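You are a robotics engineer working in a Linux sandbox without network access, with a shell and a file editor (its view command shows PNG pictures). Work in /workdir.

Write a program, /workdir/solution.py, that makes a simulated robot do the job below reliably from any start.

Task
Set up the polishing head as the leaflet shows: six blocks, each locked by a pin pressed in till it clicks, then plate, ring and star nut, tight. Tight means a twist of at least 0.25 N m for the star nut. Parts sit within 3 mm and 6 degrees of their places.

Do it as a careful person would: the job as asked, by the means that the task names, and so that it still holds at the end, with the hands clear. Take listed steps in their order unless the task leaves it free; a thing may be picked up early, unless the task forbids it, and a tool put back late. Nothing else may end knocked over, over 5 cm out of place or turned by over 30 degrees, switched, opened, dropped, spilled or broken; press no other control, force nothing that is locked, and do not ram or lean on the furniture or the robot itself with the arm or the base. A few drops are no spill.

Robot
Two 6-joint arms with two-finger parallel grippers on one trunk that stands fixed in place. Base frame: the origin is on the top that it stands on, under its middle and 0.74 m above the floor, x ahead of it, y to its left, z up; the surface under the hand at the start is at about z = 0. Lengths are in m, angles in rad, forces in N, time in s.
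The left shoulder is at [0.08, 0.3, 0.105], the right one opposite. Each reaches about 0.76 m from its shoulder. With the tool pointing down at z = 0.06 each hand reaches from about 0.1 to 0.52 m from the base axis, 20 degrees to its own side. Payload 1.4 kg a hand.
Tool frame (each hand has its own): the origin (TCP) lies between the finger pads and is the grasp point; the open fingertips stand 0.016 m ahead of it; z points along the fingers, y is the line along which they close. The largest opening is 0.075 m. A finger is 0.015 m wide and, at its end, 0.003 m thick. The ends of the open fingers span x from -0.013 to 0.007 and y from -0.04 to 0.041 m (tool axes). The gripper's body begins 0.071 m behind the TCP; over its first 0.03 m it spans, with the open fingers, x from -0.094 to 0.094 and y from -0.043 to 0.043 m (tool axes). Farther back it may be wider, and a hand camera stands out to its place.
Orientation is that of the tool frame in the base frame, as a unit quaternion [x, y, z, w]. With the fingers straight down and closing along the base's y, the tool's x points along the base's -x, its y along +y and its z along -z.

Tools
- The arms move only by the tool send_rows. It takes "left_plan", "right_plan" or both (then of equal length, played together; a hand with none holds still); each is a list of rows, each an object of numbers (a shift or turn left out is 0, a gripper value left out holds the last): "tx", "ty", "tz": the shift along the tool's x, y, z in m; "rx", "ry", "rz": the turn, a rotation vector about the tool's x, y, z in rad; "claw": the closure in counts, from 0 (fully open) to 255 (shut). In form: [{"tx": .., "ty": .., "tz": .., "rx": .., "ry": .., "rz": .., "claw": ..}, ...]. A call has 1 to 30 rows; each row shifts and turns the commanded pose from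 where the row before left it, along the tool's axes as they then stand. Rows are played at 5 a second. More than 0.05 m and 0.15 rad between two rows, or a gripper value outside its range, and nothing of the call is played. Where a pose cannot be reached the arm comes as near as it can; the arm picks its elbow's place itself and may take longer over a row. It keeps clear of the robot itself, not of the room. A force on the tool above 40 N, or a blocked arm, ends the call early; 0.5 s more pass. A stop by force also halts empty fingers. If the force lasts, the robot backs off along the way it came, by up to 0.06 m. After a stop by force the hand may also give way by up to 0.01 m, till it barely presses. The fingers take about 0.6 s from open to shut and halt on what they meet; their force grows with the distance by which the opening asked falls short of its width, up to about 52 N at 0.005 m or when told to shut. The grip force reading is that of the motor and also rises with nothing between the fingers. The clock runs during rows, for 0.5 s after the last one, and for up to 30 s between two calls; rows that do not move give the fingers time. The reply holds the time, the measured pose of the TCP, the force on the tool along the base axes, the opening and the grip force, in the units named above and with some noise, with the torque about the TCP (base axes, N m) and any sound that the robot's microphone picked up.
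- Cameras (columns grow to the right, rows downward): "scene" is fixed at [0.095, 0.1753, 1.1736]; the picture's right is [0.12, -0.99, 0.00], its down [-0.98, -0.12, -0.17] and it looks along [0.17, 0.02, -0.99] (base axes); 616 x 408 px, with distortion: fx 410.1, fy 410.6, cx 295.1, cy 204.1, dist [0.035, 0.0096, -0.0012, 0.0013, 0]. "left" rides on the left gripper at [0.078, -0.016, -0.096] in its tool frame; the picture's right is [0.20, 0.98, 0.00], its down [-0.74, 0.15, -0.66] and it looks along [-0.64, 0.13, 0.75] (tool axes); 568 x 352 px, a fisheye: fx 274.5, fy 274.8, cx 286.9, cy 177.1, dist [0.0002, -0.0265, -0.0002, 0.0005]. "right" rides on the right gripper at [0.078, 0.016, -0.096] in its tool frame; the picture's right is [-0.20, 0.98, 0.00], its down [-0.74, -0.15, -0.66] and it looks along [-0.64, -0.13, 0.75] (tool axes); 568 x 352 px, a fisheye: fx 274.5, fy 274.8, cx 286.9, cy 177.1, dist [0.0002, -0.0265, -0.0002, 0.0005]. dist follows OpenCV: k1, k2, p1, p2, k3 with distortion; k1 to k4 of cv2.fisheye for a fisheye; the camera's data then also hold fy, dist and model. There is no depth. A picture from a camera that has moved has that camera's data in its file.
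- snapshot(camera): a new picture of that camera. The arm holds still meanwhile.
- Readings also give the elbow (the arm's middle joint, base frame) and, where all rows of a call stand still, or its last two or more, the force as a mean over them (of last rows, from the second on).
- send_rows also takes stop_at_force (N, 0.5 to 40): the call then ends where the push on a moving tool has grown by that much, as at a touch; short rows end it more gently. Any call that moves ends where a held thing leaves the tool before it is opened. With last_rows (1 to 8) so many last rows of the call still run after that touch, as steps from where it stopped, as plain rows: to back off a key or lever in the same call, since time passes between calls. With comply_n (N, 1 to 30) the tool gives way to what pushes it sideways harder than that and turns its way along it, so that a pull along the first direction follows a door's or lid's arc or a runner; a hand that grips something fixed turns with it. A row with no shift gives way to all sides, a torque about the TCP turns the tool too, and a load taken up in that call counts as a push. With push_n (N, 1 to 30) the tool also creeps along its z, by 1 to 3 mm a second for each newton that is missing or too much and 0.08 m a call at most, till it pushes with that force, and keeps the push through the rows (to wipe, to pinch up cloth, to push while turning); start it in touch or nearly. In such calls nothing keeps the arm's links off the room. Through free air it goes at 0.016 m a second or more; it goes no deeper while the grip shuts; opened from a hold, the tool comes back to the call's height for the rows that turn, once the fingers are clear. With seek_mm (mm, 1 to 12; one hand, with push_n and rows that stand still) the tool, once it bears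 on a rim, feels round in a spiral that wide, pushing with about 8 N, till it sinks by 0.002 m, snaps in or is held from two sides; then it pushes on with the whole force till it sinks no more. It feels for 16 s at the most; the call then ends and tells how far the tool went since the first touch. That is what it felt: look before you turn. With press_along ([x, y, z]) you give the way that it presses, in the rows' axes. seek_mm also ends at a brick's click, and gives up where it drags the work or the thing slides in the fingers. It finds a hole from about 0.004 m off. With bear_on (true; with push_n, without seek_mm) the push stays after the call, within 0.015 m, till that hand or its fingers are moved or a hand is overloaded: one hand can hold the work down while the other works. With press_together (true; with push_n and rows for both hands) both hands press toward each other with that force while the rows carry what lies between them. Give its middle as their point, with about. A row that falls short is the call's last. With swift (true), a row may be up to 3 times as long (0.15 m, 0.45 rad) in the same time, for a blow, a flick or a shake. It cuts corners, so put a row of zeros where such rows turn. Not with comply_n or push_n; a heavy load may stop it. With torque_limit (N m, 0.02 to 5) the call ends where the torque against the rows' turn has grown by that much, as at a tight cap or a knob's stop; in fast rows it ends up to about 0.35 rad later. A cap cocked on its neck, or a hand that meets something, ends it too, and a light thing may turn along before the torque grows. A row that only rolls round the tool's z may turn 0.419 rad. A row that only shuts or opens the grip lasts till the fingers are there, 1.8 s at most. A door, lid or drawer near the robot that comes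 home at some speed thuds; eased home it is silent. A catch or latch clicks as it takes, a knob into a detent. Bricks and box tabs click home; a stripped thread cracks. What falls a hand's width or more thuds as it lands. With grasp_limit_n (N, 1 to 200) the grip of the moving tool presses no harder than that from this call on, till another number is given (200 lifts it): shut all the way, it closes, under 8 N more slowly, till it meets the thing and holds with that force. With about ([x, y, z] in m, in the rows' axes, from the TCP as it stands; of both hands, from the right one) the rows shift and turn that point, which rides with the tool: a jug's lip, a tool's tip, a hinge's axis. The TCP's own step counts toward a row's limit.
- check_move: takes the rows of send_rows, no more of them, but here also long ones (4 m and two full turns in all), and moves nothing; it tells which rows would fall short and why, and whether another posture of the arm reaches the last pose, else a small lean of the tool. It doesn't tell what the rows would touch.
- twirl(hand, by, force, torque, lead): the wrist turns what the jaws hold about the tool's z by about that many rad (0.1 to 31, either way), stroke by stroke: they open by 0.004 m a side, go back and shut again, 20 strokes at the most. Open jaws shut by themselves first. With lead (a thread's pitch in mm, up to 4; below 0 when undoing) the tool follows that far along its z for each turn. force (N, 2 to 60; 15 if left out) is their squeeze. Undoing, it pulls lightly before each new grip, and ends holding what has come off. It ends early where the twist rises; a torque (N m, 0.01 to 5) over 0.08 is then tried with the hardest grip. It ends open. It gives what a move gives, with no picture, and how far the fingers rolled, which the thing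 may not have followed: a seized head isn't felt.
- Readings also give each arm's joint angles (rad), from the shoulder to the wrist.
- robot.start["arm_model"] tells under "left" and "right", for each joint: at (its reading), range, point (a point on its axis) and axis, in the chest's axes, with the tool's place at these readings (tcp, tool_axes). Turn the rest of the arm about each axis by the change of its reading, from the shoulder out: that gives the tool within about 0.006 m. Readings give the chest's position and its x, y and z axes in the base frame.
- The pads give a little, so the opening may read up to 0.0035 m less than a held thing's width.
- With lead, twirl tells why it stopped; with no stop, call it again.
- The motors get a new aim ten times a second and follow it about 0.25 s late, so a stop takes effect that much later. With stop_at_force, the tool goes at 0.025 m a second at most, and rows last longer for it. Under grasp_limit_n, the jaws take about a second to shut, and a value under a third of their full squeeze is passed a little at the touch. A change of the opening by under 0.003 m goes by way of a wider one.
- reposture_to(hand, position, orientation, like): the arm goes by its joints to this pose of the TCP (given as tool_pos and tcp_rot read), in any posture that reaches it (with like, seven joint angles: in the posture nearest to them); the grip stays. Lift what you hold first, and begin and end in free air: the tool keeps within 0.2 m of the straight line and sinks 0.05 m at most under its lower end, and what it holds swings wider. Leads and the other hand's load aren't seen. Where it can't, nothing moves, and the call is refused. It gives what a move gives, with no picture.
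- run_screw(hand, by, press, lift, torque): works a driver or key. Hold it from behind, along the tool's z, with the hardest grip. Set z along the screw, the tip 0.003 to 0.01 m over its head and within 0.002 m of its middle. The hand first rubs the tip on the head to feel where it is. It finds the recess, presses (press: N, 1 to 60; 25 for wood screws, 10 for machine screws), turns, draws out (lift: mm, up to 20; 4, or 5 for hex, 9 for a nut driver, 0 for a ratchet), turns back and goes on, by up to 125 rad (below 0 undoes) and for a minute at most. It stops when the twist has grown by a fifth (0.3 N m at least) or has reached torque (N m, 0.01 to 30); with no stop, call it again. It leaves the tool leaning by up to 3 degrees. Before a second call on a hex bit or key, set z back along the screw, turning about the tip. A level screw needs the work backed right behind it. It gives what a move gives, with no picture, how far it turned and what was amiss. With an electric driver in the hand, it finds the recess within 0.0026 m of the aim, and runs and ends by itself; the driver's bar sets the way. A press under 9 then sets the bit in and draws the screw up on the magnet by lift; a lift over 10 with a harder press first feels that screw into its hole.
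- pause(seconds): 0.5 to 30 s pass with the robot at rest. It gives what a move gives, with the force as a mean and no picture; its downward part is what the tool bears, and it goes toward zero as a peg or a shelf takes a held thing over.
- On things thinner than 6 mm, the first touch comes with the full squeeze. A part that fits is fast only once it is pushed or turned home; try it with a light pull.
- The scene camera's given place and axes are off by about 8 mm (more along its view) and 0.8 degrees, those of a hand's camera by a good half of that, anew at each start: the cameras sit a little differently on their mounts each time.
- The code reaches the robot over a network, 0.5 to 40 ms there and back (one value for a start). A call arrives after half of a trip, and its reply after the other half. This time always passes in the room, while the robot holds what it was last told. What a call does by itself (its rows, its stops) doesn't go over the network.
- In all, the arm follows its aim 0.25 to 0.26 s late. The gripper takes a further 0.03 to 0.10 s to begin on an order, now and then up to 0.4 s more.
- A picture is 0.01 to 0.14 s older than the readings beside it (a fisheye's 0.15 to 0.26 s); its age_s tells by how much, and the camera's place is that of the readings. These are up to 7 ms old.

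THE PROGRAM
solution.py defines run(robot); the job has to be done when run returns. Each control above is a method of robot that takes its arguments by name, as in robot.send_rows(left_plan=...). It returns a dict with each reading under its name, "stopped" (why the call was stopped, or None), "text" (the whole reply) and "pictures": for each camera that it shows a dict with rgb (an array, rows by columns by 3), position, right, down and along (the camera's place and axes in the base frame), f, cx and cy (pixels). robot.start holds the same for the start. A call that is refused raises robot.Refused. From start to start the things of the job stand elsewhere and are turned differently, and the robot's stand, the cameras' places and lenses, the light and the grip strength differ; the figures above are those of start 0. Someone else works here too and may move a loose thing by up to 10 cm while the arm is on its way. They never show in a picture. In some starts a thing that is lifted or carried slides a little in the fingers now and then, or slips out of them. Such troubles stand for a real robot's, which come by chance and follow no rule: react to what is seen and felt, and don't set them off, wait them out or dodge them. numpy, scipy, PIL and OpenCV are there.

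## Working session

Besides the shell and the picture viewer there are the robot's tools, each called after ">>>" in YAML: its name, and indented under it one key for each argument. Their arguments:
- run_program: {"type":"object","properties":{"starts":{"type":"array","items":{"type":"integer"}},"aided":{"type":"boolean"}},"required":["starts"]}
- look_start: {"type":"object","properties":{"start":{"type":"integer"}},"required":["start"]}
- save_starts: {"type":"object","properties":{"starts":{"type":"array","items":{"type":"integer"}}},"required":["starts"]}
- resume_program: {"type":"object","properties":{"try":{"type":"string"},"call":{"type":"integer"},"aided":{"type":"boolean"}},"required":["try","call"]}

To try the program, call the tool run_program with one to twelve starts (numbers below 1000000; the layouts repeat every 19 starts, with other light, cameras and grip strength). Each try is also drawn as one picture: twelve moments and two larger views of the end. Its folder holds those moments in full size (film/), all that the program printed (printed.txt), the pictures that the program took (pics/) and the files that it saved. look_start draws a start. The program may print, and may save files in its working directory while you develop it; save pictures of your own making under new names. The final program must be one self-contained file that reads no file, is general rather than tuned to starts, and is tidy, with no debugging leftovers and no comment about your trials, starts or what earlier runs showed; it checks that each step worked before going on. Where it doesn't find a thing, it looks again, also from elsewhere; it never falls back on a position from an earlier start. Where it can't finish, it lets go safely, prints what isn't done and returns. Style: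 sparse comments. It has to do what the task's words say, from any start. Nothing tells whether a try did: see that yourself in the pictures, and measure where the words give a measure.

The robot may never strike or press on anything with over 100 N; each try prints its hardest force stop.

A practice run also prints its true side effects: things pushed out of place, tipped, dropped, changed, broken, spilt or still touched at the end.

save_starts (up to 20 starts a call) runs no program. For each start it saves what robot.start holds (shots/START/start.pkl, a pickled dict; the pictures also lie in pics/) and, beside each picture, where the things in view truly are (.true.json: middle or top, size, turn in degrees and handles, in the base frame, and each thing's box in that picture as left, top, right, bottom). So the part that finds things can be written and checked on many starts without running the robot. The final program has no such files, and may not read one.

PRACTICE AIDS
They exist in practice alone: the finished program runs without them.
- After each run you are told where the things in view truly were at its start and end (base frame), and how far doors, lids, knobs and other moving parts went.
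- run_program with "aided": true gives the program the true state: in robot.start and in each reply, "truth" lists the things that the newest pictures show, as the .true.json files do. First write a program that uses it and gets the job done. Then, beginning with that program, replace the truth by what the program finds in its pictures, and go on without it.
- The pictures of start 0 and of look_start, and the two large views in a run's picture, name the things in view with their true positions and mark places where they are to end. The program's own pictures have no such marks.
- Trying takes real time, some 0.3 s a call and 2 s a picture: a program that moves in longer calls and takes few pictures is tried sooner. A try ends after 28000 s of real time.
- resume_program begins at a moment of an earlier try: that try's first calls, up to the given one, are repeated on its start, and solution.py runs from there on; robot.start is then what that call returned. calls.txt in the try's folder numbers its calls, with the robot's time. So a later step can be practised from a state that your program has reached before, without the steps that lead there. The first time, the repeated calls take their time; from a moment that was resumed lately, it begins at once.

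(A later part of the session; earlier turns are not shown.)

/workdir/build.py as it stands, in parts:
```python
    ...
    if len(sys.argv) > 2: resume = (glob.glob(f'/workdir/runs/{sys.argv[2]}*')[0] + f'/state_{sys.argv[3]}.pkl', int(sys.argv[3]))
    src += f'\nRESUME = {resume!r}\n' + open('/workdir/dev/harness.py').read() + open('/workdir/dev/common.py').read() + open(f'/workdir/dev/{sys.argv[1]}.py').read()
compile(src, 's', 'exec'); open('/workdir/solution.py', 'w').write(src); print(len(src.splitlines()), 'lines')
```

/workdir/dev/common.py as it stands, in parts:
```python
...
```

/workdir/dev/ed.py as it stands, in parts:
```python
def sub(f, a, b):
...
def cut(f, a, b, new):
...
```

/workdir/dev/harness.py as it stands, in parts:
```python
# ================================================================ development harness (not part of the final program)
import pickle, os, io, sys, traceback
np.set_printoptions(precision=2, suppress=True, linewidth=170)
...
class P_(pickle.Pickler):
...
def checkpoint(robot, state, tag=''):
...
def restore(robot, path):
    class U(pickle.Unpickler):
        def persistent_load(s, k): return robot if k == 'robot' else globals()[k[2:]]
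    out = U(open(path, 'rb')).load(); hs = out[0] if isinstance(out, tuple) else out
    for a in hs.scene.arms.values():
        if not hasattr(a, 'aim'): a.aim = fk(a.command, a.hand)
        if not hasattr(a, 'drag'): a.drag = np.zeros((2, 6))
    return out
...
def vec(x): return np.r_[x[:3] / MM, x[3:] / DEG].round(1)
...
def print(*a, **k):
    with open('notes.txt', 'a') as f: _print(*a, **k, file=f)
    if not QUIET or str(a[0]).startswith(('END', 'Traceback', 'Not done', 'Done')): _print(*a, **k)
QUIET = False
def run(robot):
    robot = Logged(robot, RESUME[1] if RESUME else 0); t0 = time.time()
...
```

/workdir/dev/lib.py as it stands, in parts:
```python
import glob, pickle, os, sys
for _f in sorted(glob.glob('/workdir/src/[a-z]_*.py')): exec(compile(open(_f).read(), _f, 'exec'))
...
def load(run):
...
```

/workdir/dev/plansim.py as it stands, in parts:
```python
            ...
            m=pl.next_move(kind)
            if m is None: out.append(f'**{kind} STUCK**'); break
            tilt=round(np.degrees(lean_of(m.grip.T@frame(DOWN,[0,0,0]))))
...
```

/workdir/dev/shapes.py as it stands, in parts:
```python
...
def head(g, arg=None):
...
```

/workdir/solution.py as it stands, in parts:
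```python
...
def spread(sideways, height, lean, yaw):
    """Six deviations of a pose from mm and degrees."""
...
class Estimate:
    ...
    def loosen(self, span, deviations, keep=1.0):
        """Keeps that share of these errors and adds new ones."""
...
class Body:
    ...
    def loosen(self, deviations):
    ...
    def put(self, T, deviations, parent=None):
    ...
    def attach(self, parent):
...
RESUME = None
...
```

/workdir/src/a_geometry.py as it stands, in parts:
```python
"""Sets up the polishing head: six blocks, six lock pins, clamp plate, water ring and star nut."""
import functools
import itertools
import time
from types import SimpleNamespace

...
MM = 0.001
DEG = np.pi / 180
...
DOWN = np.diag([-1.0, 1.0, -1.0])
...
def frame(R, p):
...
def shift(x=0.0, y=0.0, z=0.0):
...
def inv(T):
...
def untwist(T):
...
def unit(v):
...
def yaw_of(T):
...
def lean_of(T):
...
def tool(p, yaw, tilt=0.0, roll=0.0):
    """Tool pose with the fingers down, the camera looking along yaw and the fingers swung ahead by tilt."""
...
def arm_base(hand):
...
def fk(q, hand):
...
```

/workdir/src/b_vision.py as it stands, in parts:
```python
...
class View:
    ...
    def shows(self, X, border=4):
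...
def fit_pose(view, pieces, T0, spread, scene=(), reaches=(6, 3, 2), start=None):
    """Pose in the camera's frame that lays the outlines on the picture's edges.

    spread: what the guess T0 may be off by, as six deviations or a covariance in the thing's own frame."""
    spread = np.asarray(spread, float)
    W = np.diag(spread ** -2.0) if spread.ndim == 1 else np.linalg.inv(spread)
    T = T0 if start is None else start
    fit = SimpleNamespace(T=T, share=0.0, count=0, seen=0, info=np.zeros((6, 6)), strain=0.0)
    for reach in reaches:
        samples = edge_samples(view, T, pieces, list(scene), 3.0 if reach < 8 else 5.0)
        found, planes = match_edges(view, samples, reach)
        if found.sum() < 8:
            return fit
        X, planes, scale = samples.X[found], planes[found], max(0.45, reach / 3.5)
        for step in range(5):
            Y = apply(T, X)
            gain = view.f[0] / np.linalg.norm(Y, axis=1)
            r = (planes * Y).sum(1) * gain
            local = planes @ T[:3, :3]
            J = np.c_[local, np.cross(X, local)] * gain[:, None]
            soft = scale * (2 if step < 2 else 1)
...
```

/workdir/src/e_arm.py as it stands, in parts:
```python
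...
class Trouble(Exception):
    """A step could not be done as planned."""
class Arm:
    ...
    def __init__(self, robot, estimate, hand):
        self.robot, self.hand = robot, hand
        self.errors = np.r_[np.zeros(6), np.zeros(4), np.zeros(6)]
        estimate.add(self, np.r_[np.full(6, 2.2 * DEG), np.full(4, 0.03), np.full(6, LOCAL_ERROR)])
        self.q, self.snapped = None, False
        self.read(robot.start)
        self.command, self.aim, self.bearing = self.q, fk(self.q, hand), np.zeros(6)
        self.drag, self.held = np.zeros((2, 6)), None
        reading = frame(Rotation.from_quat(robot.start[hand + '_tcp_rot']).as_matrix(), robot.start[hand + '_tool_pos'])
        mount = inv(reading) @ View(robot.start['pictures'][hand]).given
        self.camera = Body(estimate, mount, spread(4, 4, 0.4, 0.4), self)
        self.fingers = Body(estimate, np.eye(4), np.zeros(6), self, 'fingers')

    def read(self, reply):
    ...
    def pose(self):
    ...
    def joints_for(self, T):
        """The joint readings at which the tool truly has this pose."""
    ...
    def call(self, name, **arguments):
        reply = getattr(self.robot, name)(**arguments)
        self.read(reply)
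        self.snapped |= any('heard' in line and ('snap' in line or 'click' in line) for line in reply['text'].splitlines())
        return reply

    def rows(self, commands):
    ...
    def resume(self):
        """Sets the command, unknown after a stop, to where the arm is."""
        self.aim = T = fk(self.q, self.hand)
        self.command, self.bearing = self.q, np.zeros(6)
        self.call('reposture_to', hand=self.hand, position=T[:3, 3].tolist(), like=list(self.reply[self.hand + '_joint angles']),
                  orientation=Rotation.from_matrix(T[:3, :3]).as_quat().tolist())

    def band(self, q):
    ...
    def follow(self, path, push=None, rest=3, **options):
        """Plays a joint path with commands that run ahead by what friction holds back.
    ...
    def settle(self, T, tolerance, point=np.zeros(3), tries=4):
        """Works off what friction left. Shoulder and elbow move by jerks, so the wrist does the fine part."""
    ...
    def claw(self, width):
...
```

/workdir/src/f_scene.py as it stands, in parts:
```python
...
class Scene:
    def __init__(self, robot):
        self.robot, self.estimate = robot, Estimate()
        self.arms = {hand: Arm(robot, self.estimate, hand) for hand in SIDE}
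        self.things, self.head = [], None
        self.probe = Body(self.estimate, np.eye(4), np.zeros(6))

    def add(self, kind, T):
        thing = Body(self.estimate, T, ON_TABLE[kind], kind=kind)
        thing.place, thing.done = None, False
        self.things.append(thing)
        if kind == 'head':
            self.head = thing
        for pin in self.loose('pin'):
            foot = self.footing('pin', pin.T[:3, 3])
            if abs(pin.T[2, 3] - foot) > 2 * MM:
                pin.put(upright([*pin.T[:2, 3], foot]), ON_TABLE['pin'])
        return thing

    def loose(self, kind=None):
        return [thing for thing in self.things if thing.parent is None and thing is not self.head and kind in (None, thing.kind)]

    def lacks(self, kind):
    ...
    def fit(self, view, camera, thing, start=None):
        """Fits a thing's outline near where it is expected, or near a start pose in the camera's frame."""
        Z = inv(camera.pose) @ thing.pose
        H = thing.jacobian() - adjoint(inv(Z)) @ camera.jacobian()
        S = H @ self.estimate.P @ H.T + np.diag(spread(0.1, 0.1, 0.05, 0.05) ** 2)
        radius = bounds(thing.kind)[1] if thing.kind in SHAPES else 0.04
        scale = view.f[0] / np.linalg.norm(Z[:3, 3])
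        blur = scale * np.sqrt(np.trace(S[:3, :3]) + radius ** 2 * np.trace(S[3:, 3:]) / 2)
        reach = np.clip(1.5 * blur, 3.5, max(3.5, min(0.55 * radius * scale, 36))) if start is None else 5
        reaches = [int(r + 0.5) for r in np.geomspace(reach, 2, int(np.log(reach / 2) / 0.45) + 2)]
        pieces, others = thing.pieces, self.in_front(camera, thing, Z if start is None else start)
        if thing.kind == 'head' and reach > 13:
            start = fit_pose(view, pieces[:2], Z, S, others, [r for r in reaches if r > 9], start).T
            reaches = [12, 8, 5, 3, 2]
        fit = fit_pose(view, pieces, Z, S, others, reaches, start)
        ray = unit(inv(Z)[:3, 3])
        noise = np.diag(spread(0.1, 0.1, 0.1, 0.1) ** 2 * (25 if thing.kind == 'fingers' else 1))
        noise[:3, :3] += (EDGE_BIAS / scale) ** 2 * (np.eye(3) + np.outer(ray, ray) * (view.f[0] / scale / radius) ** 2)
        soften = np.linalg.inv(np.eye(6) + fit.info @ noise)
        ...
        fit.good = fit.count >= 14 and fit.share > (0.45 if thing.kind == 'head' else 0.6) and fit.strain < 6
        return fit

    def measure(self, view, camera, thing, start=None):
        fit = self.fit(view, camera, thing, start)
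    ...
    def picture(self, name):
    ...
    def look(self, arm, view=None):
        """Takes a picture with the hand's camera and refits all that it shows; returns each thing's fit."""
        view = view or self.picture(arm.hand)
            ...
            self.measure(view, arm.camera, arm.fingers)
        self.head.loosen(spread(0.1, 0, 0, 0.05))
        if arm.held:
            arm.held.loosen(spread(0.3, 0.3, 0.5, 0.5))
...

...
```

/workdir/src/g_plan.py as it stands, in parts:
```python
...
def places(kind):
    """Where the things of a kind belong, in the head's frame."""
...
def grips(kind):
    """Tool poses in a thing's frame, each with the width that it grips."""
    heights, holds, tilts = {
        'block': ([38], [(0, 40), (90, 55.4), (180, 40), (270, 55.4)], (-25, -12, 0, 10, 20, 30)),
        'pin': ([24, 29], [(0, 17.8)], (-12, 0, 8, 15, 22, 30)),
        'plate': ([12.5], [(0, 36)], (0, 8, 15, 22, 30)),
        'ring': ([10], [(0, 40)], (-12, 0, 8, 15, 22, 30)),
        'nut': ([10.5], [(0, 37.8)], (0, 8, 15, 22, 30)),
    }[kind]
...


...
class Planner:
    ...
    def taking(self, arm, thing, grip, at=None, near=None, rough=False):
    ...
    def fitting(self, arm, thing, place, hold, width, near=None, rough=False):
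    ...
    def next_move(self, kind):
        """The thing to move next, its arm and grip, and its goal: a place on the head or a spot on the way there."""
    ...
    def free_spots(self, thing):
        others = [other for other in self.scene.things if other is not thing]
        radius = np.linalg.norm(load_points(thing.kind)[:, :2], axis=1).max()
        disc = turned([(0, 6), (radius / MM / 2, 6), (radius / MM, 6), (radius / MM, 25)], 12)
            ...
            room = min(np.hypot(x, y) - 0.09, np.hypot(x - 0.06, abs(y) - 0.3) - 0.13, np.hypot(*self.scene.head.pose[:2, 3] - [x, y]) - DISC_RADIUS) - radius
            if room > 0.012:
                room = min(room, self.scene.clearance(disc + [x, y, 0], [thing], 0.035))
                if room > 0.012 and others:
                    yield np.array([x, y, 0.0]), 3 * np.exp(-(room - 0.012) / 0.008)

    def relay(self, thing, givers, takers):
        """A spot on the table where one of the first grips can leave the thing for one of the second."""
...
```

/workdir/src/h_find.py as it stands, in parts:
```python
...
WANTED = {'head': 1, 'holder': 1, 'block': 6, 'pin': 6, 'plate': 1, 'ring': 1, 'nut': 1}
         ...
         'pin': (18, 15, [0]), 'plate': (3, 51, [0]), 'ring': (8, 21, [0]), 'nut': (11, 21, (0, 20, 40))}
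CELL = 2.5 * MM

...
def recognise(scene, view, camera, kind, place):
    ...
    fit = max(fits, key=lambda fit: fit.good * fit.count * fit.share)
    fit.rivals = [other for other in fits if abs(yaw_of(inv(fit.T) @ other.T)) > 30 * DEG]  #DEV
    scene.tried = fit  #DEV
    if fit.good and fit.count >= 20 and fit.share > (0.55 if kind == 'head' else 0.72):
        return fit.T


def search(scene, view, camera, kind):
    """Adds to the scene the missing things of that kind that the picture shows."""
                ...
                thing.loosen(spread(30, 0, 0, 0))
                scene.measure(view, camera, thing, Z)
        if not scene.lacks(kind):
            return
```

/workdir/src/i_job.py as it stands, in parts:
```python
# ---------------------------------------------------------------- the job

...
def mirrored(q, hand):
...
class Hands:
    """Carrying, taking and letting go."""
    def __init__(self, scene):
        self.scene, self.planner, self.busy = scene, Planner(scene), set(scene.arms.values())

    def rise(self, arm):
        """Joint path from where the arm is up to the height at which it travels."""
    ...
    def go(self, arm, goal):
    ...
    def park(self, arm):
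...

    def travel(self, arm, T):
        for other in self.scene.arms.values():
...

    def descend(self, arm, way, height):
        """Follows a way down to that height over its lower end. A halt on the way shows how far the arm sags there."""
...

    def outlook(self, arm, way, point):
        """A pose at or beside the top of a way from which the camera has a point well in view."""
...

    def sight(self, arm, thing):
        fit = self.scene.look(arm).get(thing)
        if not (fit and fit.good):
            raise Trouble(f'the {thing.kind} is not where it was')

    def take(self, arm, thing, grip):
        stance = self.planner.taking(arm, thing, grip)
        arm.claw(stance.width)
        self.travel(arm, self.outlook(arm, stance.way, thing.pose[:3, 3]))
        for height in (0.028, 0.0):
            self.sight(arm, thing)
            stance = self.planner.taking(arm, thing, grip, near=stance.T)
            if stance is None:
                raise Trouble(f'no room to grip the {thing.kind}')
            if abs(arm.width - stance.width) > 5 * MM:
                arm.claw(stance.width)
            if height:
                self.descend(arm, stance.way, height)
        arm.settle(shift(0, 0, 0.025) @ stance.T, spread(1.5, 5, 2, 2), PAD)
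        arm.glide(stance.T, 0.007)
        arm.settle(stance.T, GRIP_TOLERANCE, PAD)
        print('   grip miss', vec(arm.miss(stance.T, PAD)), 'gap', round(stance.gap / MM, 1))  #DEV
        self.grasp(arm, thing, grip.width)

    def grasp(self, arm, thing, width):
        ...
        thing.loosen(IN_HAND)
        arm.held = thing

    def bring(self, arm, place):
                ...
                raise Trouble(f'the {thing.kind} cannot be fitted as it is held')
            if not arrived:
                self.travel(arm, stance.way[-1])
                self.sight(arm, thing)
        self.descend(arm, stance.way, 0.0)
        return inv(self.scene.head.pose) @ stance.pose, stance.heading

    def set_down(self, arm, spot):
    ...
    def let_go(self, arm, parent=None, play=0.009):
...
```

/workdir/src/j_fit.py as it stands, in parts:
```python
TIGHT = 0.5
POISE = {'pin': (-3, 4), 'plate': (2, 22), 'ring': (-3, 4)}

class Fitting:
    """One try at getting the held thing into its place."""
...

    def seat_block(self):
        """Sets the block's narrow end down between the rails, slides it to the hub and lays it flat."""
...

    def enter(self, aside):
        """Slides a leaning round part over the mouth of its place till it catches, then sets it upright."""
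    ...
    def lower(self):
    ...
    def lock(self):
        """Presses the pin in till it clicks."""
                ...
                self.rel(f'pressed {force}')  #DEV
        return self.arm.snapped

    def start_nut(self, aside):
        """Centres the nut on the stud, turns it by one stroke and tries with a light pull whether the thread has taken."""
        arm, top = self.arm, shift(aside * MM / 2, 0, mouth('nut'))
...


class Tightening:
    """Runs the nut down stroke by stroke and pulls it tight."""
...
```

```bash
cd /workdir/dev; cat > p3.py <<'E'
src=open('plansim.py').read().replace("if m is None: out.append(f'**{kind} STUCK**'); break","if m is None: dbg(kind); out.append(f'**{kind} STUCK**'); break")
def dbg(kind):
    for t in sc.things:
        if t.kind==kind and t.place is None:
            print('thing',t.pose[:2,3],yaw_of(t.pose)/DEG,'head',sc.head.pose[:2,3])
            free=[k for k in range(len(places(kind))) if k not in [u.place for u in sc.things if u.kind==kind]]
            for a in sc.arms.values():
                for g in grips(kind):
                    c=[pl.taking(a,t,g,rough=True),pl.taking(a,t,g)]+[pl.fitting(a,t,k,g.T,g.width,rough=r) for k in free for r in (True,False)]
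                    if any(c): print(a.hand,round(yaw_of(g.T@frame(DOWN,[0,0,0]))/DEG),round(lean_of(g.T@frame(DOWN,[0,0,0]))/DEG),[x and round(x.cost,1) for x in c])
    sys.exit()
exec(src)
E
python3 p3.py 13 & SEED=1 python3 p3.py 13 13 13; wait
```

```text
thing [0.5  0.67] 88.0 head [0.3  0.25]
left 180 0 [None, None, np.float64(1.3), np.float64(1.3)]
left -90 0 [None, None, np.float64(1.8), np.float64(1.8)]
left -90 10 [None, None, np.float64(1.2), np.float64(1.2)]
left -90 20 [None, None, np.float64(1.0), np.float64(1.0)]
left -90 30 [None, None, np.float64(1.2), np.float64(1.2)]
thing [0.5  0.67] 88.0 head [0.3  0.25]
left 0 25 [None, None, np.float64(0.5), np.float64(0.5)]
left 0 12 [None, None, np.float64(0.4), np.float64(0.4)]
left 0 0 [None, None, np.float64(0.5), np.float64(0.5)]
left 0 10 [None, None, np.float64(0.6), np.float64(0.6)]
left 0 20 [None, None, np.float64(0.9), np.float64(0.9)]
left 180 12 [None, None, np.float64(1.3), np.float64(1.3)]
left 180 0 [None, None, np.float64(0.8), np.float64(0.8)]
left 180 10 [None, None, np.float64(1.0), np.float64(1.0)]
left 180 20 [None, None, np.float64(1.5), np.float64(1.5)]
left -90 0 [None, None, np.float64(0.7), np.float64(0.7)]
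left -90 10 [None, None, np.float64(0.3), np.float64(0.3)]
left -90 20 [None, None, np.float64(0.1), np.float64(0.1)]
left -90 30 [None, None, np.float64(0.1), np.float64(0.1)]
```

```bash
cd /workdir; python3 - <<'E'
exec(open('dev/ed.py').read())
sub('src/a_geometry.py',"import time\n","")
sub('dev/harness.py',"import pickle, os,","import time, pickle, os,")
sub('dev/lib.py',"import glob, pickle, os, sys","import glob, pickle, os, sys, time")
sub('src/b_vision.py',"""        if found.sum() < 8:
            return fit""","""        if found.sum() < 8:
            return SimpleNamespace(T=T0, share=0.0, count=0, seen=len(found), info=np.zeros((6, 6)), strain=0.0)""")
sub('src/b_vision.py',"    fit = SimpleNamespace(T=T, share=0.0, count=0, seen=0, info=np.zeros((6, 6)), strain=0.0)\n","")
f='src/g_plan.py'
sub(f,"(-25, -12, 0, 10, 20, 30))","(-25, -12, 0, 10, 20, 30, 42))")
sub(f,"'pin': ([24, 29], [(0, 17.8)], (-12, 0, 8, 15, 22, 30))","'pin': ([24, 29], [(0, 17.8)], (-12, 0, 8, 15, 22, 30, 40))")
sub(f,"[(0, 36)], (0, 8, 15, 22, 30))","[(0, 36)], (0, 8, 15, 22, 30, 40))")
sub(f,"[(0, 40)], (-12, 0, 8, 15, 22, 30))","[(0, 40)], (-12, 0, 8, 15, 22, 30, 40))")
sub(f,"[(0, 37.8)], (0, 8, 15, 22, 30))","[(0, 37.8)], (0, 8, 15, 22, 30, 40))")
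sub(f,"        others = [other for other in self.scene.things if other is not thing]\n","")
sub(f,"if room > 0.012 and others:","if room > 0.012:")
f='src/f_scene.py'
sub(f,"        self.things, self.head = [], None\n","        self.things, self.head, self.lost = [], None, []\n")
sub(f,"    def loose(self, kind=None):","""    def forget(self, thing):
        print(f'A {thing.kind} is no longer where it was.')
        self.things.remove(thing)
        self.lost.append(thing.pose[:3, 3])

    def loose(self, kind=None):""")
sub(f,"        self.head.loosen(spread(0.1, 0, 0, 0.05))\n","        if self.head:\n            self.head.loosen(spread(0.1, 0, 0, 0.05))\n")
sub(f,"        return fit\n\n    def measure","        fit.gone = fit.seen >= 14 and (fit.share < 0.45 or fit.strain >= 6)\n        return fit\n\n    def measure")
f='src/h_find.py'
sub(f,"CELL = 2.5 * MM","LEAST_EDGES = {'head': 100, 'holder': 30, 'block': 36, 'pin': 15, 'plate': 25, 'ring': 15, 'nut': 17}\nCELL = 2.5 * MM")
cut(f,"    fit.rivals =","def search","""    scene.tried = fit  #DEV
    if fit.good and fit.count >= LEAST_EDGES[kind] and fit.share > {'head': 0.55, 'holder': 0.7}.get(kind, 0.77):
        return fit.T


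""")
s=open(f).read()
s+='''

def review(scene, arm):
    """Takes a picture, strikes off the loose things that are gone and adds those that it newly shows."""
    view = scene.picture(arm.hand)
    fits = scene.look(arm, view)
    for thing in scene.loose():
        if thing in fits and fits[thing].gone:
            scene.forget(thing)
    for kind in WANTED:
        if kind == 'head' or scene.head:
            search(scene, view, arm.camera, kind)
    return fits
'''
open(f,'w').write(s)
sub(f,"                scene.measure(view, camera, thing, Z)\n","                scene.measure(view, camera, thing, Z)\n                print('   found', kind, thing.pose[:3, 3], round(yaw_of(thing.pose) / DEG), round(scene.tried.share, 2), scene.tried.count)  #DEV\n")
f='src/e_arm.py'
sub(f,"        reply = getattr(self.robot, name)(**arguments)\n","""        try:
            reply = getattr(self.robot, name)(**arguments)
        except self.robot.Refused as refusal:
            raise Trouble(f'the {self.hand} arm refused: {refusal}')
""")
sub(f,"""        self.call('reposture_to', hand=self.hand, position=T[:3, 3].tolist(), like=list(self.reply[self.hand + '_joint angles']),
                  orientation=Rotation.from_matrix(T[:3, :3]).as_quat().tolist())
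""","""        with contextlib.suppress(Trouble):
            self.call('reposture_to', hand=self.hand, position=T[:3, 3].tolist(), like=list(self.reply[self.hand + '_joint angles']),
                      orientation=Rotation.from_matrix(T[:3, :3]).as_quat().tolist())
""")
sub('src/a_geometry.py',"import functools\n","import contextlib\nimport functools\n")
f='src/i_job.py'
sub(f,"# ---------------------------------------------------------------- the job","# ---------------------------------------------------------------- handling")
cut(f,"    def travel(self, arm, T):","    def descend",'''    def move(self, arm, goal):
        for other in self.scene.arms.values():
            if other is not arm:
                self.park(other)
        self.busy.add(arm)
        self.go(arm, goal)

    def travel(self, arm, T):
        self.move(arm, arm.joints_for(T))

    def withdraw(self, arm):
        path = self.rise(arm)
        if path:
            arm.follow(path, check=True)

''')
cut(f,"    def sight(self, arm, thing):","        arm.settle(shift(0, 0, 0.025)",'''    def sight(self, arm, thing):
        """Whether a new picture shows the thing well."""
        fit = review(self.scene, arm).get(thing)
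        if thing not in self.scene.things:
            raise Trouble(f'the {thing.kind} has been moved')
        return bool(fit and fit.good)

    def take(self, arm, thing, grip):
        stance, seen = self.planner.taking(arm, thing, grip), False
        self.tried = arm, stance.T
        self.travel(arm, self.outlook(arm, stance.way, thing.pose[:3, 3]))
        for height in (0.028, 0.0):
            seen |= self.sight(arm, thing)
            stance = self.planner.taking(arm, thing, grip, near=stance.T)
            if stance is None:
                raise Trouble(f'no room to grip the {thing.kind}')
            if abs(arm.width - stance.width) > 5 * MM:
                arm.claw(stance.width)
            if height:
                self.descend(arm, stance.way, height)
        if not seen:
            raise Trouble(f'the {thing.kind} cannot be seen well enough')
''')
sub(f,"set(scene.arms.values())\n","set(scene.arms.values())\n        self.tried = None\n")
sub(f,"""            if not arrived:
                self.travel(arm, stance.way[-1])
                self.sight(arm, thing)
""","""            self.tried = arm, stance.T
            if not arrived:
                self.travel(arm, stance.way[-1])
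                if not self.sight(arm, thing):
                    raise Trouble(f'the {thing.kind} cannot be seen well in the hand')
""")
sub(f,"        arm.held = thing\n","        arm.held, arm.grasped = thing, arm.width\n")
sub('src/e_arm.py',"        self.drag, self.held = np.zeros((2, 6)), None\n","        self.drag, self.held, self.grasped = np.zeros((2, 6)), None, 0.0\n")
f='src/j_fit.py'
sub(f,"TIGHT = 0.5\n","# ---------------------------------------------------------------- fitting\n\nTIGHT = 0.5\n")
sub(f,"    def seat_block(self):",'''    def run(self, aside):
        kind = self.thing.kind
        if kind == 'block':
            return self.seat_block()
        if kind == 'nut':
            return self.start_nut(aside)
        inside = self.enter(aside) and self.lower()
        if kind == 'pin' and inside:
            self.lock()
        return self.arm.snapped if kind == 'pin' else inside

    def seat_block(self):''')
sub(f,"        return self.arm.snapped\n\n    def start_nut","\n    def start_nut")
E
cat > src/k_run.py <<'E'
# ---------------------------------------------------------------- the job

# Postures of the left arm that show the table: four look down, four look ahead.
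VIEWPOINTS = np.array([[-45, -2, 92, 80, 25, -90], [0, -2, 92, 80, 25, -90], [0, -2, 92, 80, -25, 90], [35, -2, 92, 80, -25, 90],
                       [-60, -10, 100, 82, 0, 0], [-20, -10, 100, 82, 0, 0], [20, -10, 100, 82, 0, 0], [50, -14, 105, 82, 0, 30]]) * DEG
PATIENCE = 10


class Job:
    def __init__(self, robot):
        self.scene = Scene(robot)
        self.hands, self.calibrated = Hands(self.scene), set()
        self.planner, self.arms = self.hands.planner, list(self.scene.arms.values())
        for arm in self.arms:
            arm.resume()

    def calibrate(self, arm):
        """Looks at the head in three postures, which shows how the arm and its camera truly stand."""
        self.calibrated.add(arm)
        outward = (self.scene.head.pose[:3, 3] - arm_base(arm.hand))[:2]
        x, y = arm_base(arm.hand)[:2] + min(np.linalg.norm(outward) - 0.04, 0.36) * unit(outward)
        for turn, height, tilt in ((0, 0.2, 0.2), (0.7, 0.16, 0.2), (-0.7, 0.16, 0.1)):
            self.hands.travel(arm, tool([x, y, height], np.arctan2(outward[1], outward[0]) + turn, tilt))
            self.scene.look(arm)

    def survey(self, kinds):
        """Looks from one viewpoint after another till none of these kinds is missing."""
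        def remoteness(view):
            arm, q = view
            camera = fk(q, arm.hand) @ arm.camera.T
            middle = camera[:3, 3] - camera[:3, 2] * camera[2, 3] / camera[2, 2]
            return np.linalg.norm(middle - self.scene.lost[-1]) + 0.1 * (arm not in self.hands.busy)

        views = [(arm, mirrored(q, arm.hand)) for group in (VIEWPOINTS[:4], VIEWPOINTS[4:]) for arm in self.arms for q in group]
        for arm, q in sorted(views, key=remoteness) if self.scene.lost else views:
            if not any(self.scene.lacks(kind) for kind in kinds):
                break
            if self.scene.head and arm not in self.calibrated:
                self.calibrate(arm)
            self.hands.move(arm, q)
            review(self.scene, arm)
        self.scene.lost.clear()

    def find_all(self):
        self.survey(WANTED)
        for arm in self.arms:
            if self.scene.head and arm not in self.calibrated:
                self.calibrate(arm)
        return self.scene.head is not None

    def place_next(self, kind):
        """Moves one more thing of that kind; true once all of them are in their places."""
        if self.scene.lost or self.scene.lacks(kind):
            self.survey([other for other in WANTED if other != 'holder'])
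        move = self.planner.next_move(kind)
        if move is None:
            self.planner.barred.clear()
            raise Trouble(f'no {kind} is found that can be put in place')
        print('MOVE', kind, self.scene.robot.n, self.scene.robot.t, move.thing.pose[:3, 3], move.arm.hand, move.place, 'tilt', round(lean_of(move.grip.T @ frame(DOWN, [0, 0, 0])) / DEG), move.grip.width)  #DEV
        self.hands.take(move.arm, move.thing, move.grip)
        if move.spot is not None:
            self.hands.set_down(move.arm, move.spot)
        elif any(Fitting(self.hands, move.arm, move.place).run(aside) for aside in (0, 0, 1.5, -1.5)):
            self.hands.let_go(move.arm, self.scene.head)
            self.confirm(move.arm, move.thing, move.place)
        else:
            raise Trouble(f'the {kind} does not go in')
        return sum(thing.kind == kind and thing.place is not None for thing in self.scene.things) == WANTED[kind]

    def confirm(self, arm, thing, place):
        """Checks from above that a thing sits in its place. A pin's click and the pull on the nut have shown that already."""
        seat = places(thing.kind)[place]
        if thing.kind in ('pin', 'nut'):
            thing.place = place
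        self.hands.withdraw(arm)
        thing.loosen(spread(1, 1, 2, 2))
        fit = self.scene.look(arm).get(thing)
        off = inv(seat) @ thing.T
        print('   seated', thing.kind, vec(untwist(off)), fit and (fit.good, fit.seen))  #DEV
        if thing.place is None and fit and (fit.gone or np.linalg.norm(off[:3, 3]) > 3 * MM or lean_of(off) > 4 * DEG):
            raise Trouble(f'the {thing.kind} does not sit in its place')
        thing.place = place
        if thing.kind != 'nut':
            thing.put(seat, spread(0.5, 0.3, 0.3, 0.7), self.scene.head)

    def tighten(self):
        nut = next(thing for thing in self.scene.things if thing.kind == 'nut')
        options = [(found.cost + grip.cost, arm, grip) for arm in self.arms for grip in grips('nut')
                   for found in [self.planner.taking(arm, nut, grip)] if found]
        if not options:
            self.planner.barred.clear()
            raise Trouble('no room to turn the nut')
        _, arm, grip = min(options, key=lambda option: option[0])
        self.hands.take(arm, nut, grip)
        tight = Tightening(self.hands, arm, nut, grip).run()
        self.hands.let_go(arm, self.scene.head, 0.02)
        return tight

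    def free_hands(self):
        """Gets rid of what a hand still holds, without dropping it."""
        for arm in self.arms:
            thing = arm.held
            if thing and arm.width < arm.grasped / 2:
                arm.held = None
                thing.attach(None)
                self.scene.forget(thing)
            elif thing and thing.place is not None:
                self.hands.let_go(arm, self.scene.head)
            elif thing:
                as_held = SimpleNamespace(T=inv(thing.T), width=arm.width)
                usual = min(grips(thing.kind), key=lambda grip: grip.cost + np.linalg.norm(untwist(thing.T @ grip.T)) * (thing.kind == 'block'))
                move = self.planner.relay(thing, [(arm, as_held)], [(arm, usual)])
                if move is None:
                    raise Trouble(f'no spot to put the {thing.kind} down')
                self.hands.set_down(arm, move.spot)

    def finish(self):
        for arm in self.arms:
            self.hands.park(arm)
        return True

    def persist(self, step):
        """Repeats a step till it reports that it is through, getting over troubles on the way."""
        troubles = 0
        for _ in range(4 * PATIENCE):
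            checkpoint(self.scene.robot, self)  #DEV
            try:
                self.free_hands()
                if step():
                    return True
            except Trouble as trouble:
                print(f'Trouble: {trouble}.')
                if self.hands.tried:
                    self.planner.barred.append(self.hands.tried)
                troubles += 1
                if troubles == PATIENCE:
                    break
            self.hands.tried = None
        return False

    def run(self):
        steps = {'finding the head': self.find_all}
        for kind, name in (('block', 'blocks'), ('pin', 'lock pins'), ('plate', 'clamp plate'), ('ring', 'water ring'), ('nut', 'star nut')):
            steps['fitting the ' + name] = functools.partial(self.place_next, kind)
        steps['tightening the star nut'] = self.tighten
        left = list(steps)
        left = left[getattr(self, 'stage', 0):]  #DEV
        while left and self.persist(steps[left[0]]):
            left.pop(0)
            self.stage = len(steps) - len(left)  #DEV
            if self.stage == LAST_STAGE: break  #DEV
        self.persist(self.finish)
        print('Not done: ' + ', '.join(left) + '.' if left else 'Done: the polishing head is set up.')


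def run(robot):
    Job(robot).run()
E
python3 - <<'E'
exec(open('/workdir/dev/ed.py').read())
sub('/workdir/src/f_scene.py',"thing.place, thing.done = None, False","thing.place = None")
sub('/workdir/dev/harness.py',"QUIET = False\n","QUIET = False; LAST_STAGE = 99\n")
sub('/workdir/dev/harness.py',"    out = U(open(path, 'rb')).load(); hs","    out = U(open(path, 'rb')).load(); hs")
sub('/workdir/dev/harness.py',"('END', 'Traceback', 'Not done', 'Done')","('END', 'Traceback', 'Not done', 'Done', 'Trouble')")
E
cat > dev/x20.py <<'E'
def main(robot):
    (restore(robot, RESUME[0]) if RESUME else Job(robot)).run()
QUIET = True
E
cat > dev/x21.py <<'E'
def main(robot):
    (restore(robot, RESUME[0]) if RESUME else Job(robot)).run()
QUIET = True; LAST_STAGE = 2
E
: > dev/common.py; python3 build.py x21; python3 -m pyflakes solution.py 2>&1 | head -20
```

```text
1826 lines
python3.13: No module named pyflakes
```

```bash
cd /workdir; python3 build.py x20; df -h /workdir | tail -1; du -sh runs
```

```text
1826 lines
/dev/vda        252G  2.5G   79G   4% /
1.1G	runs
```

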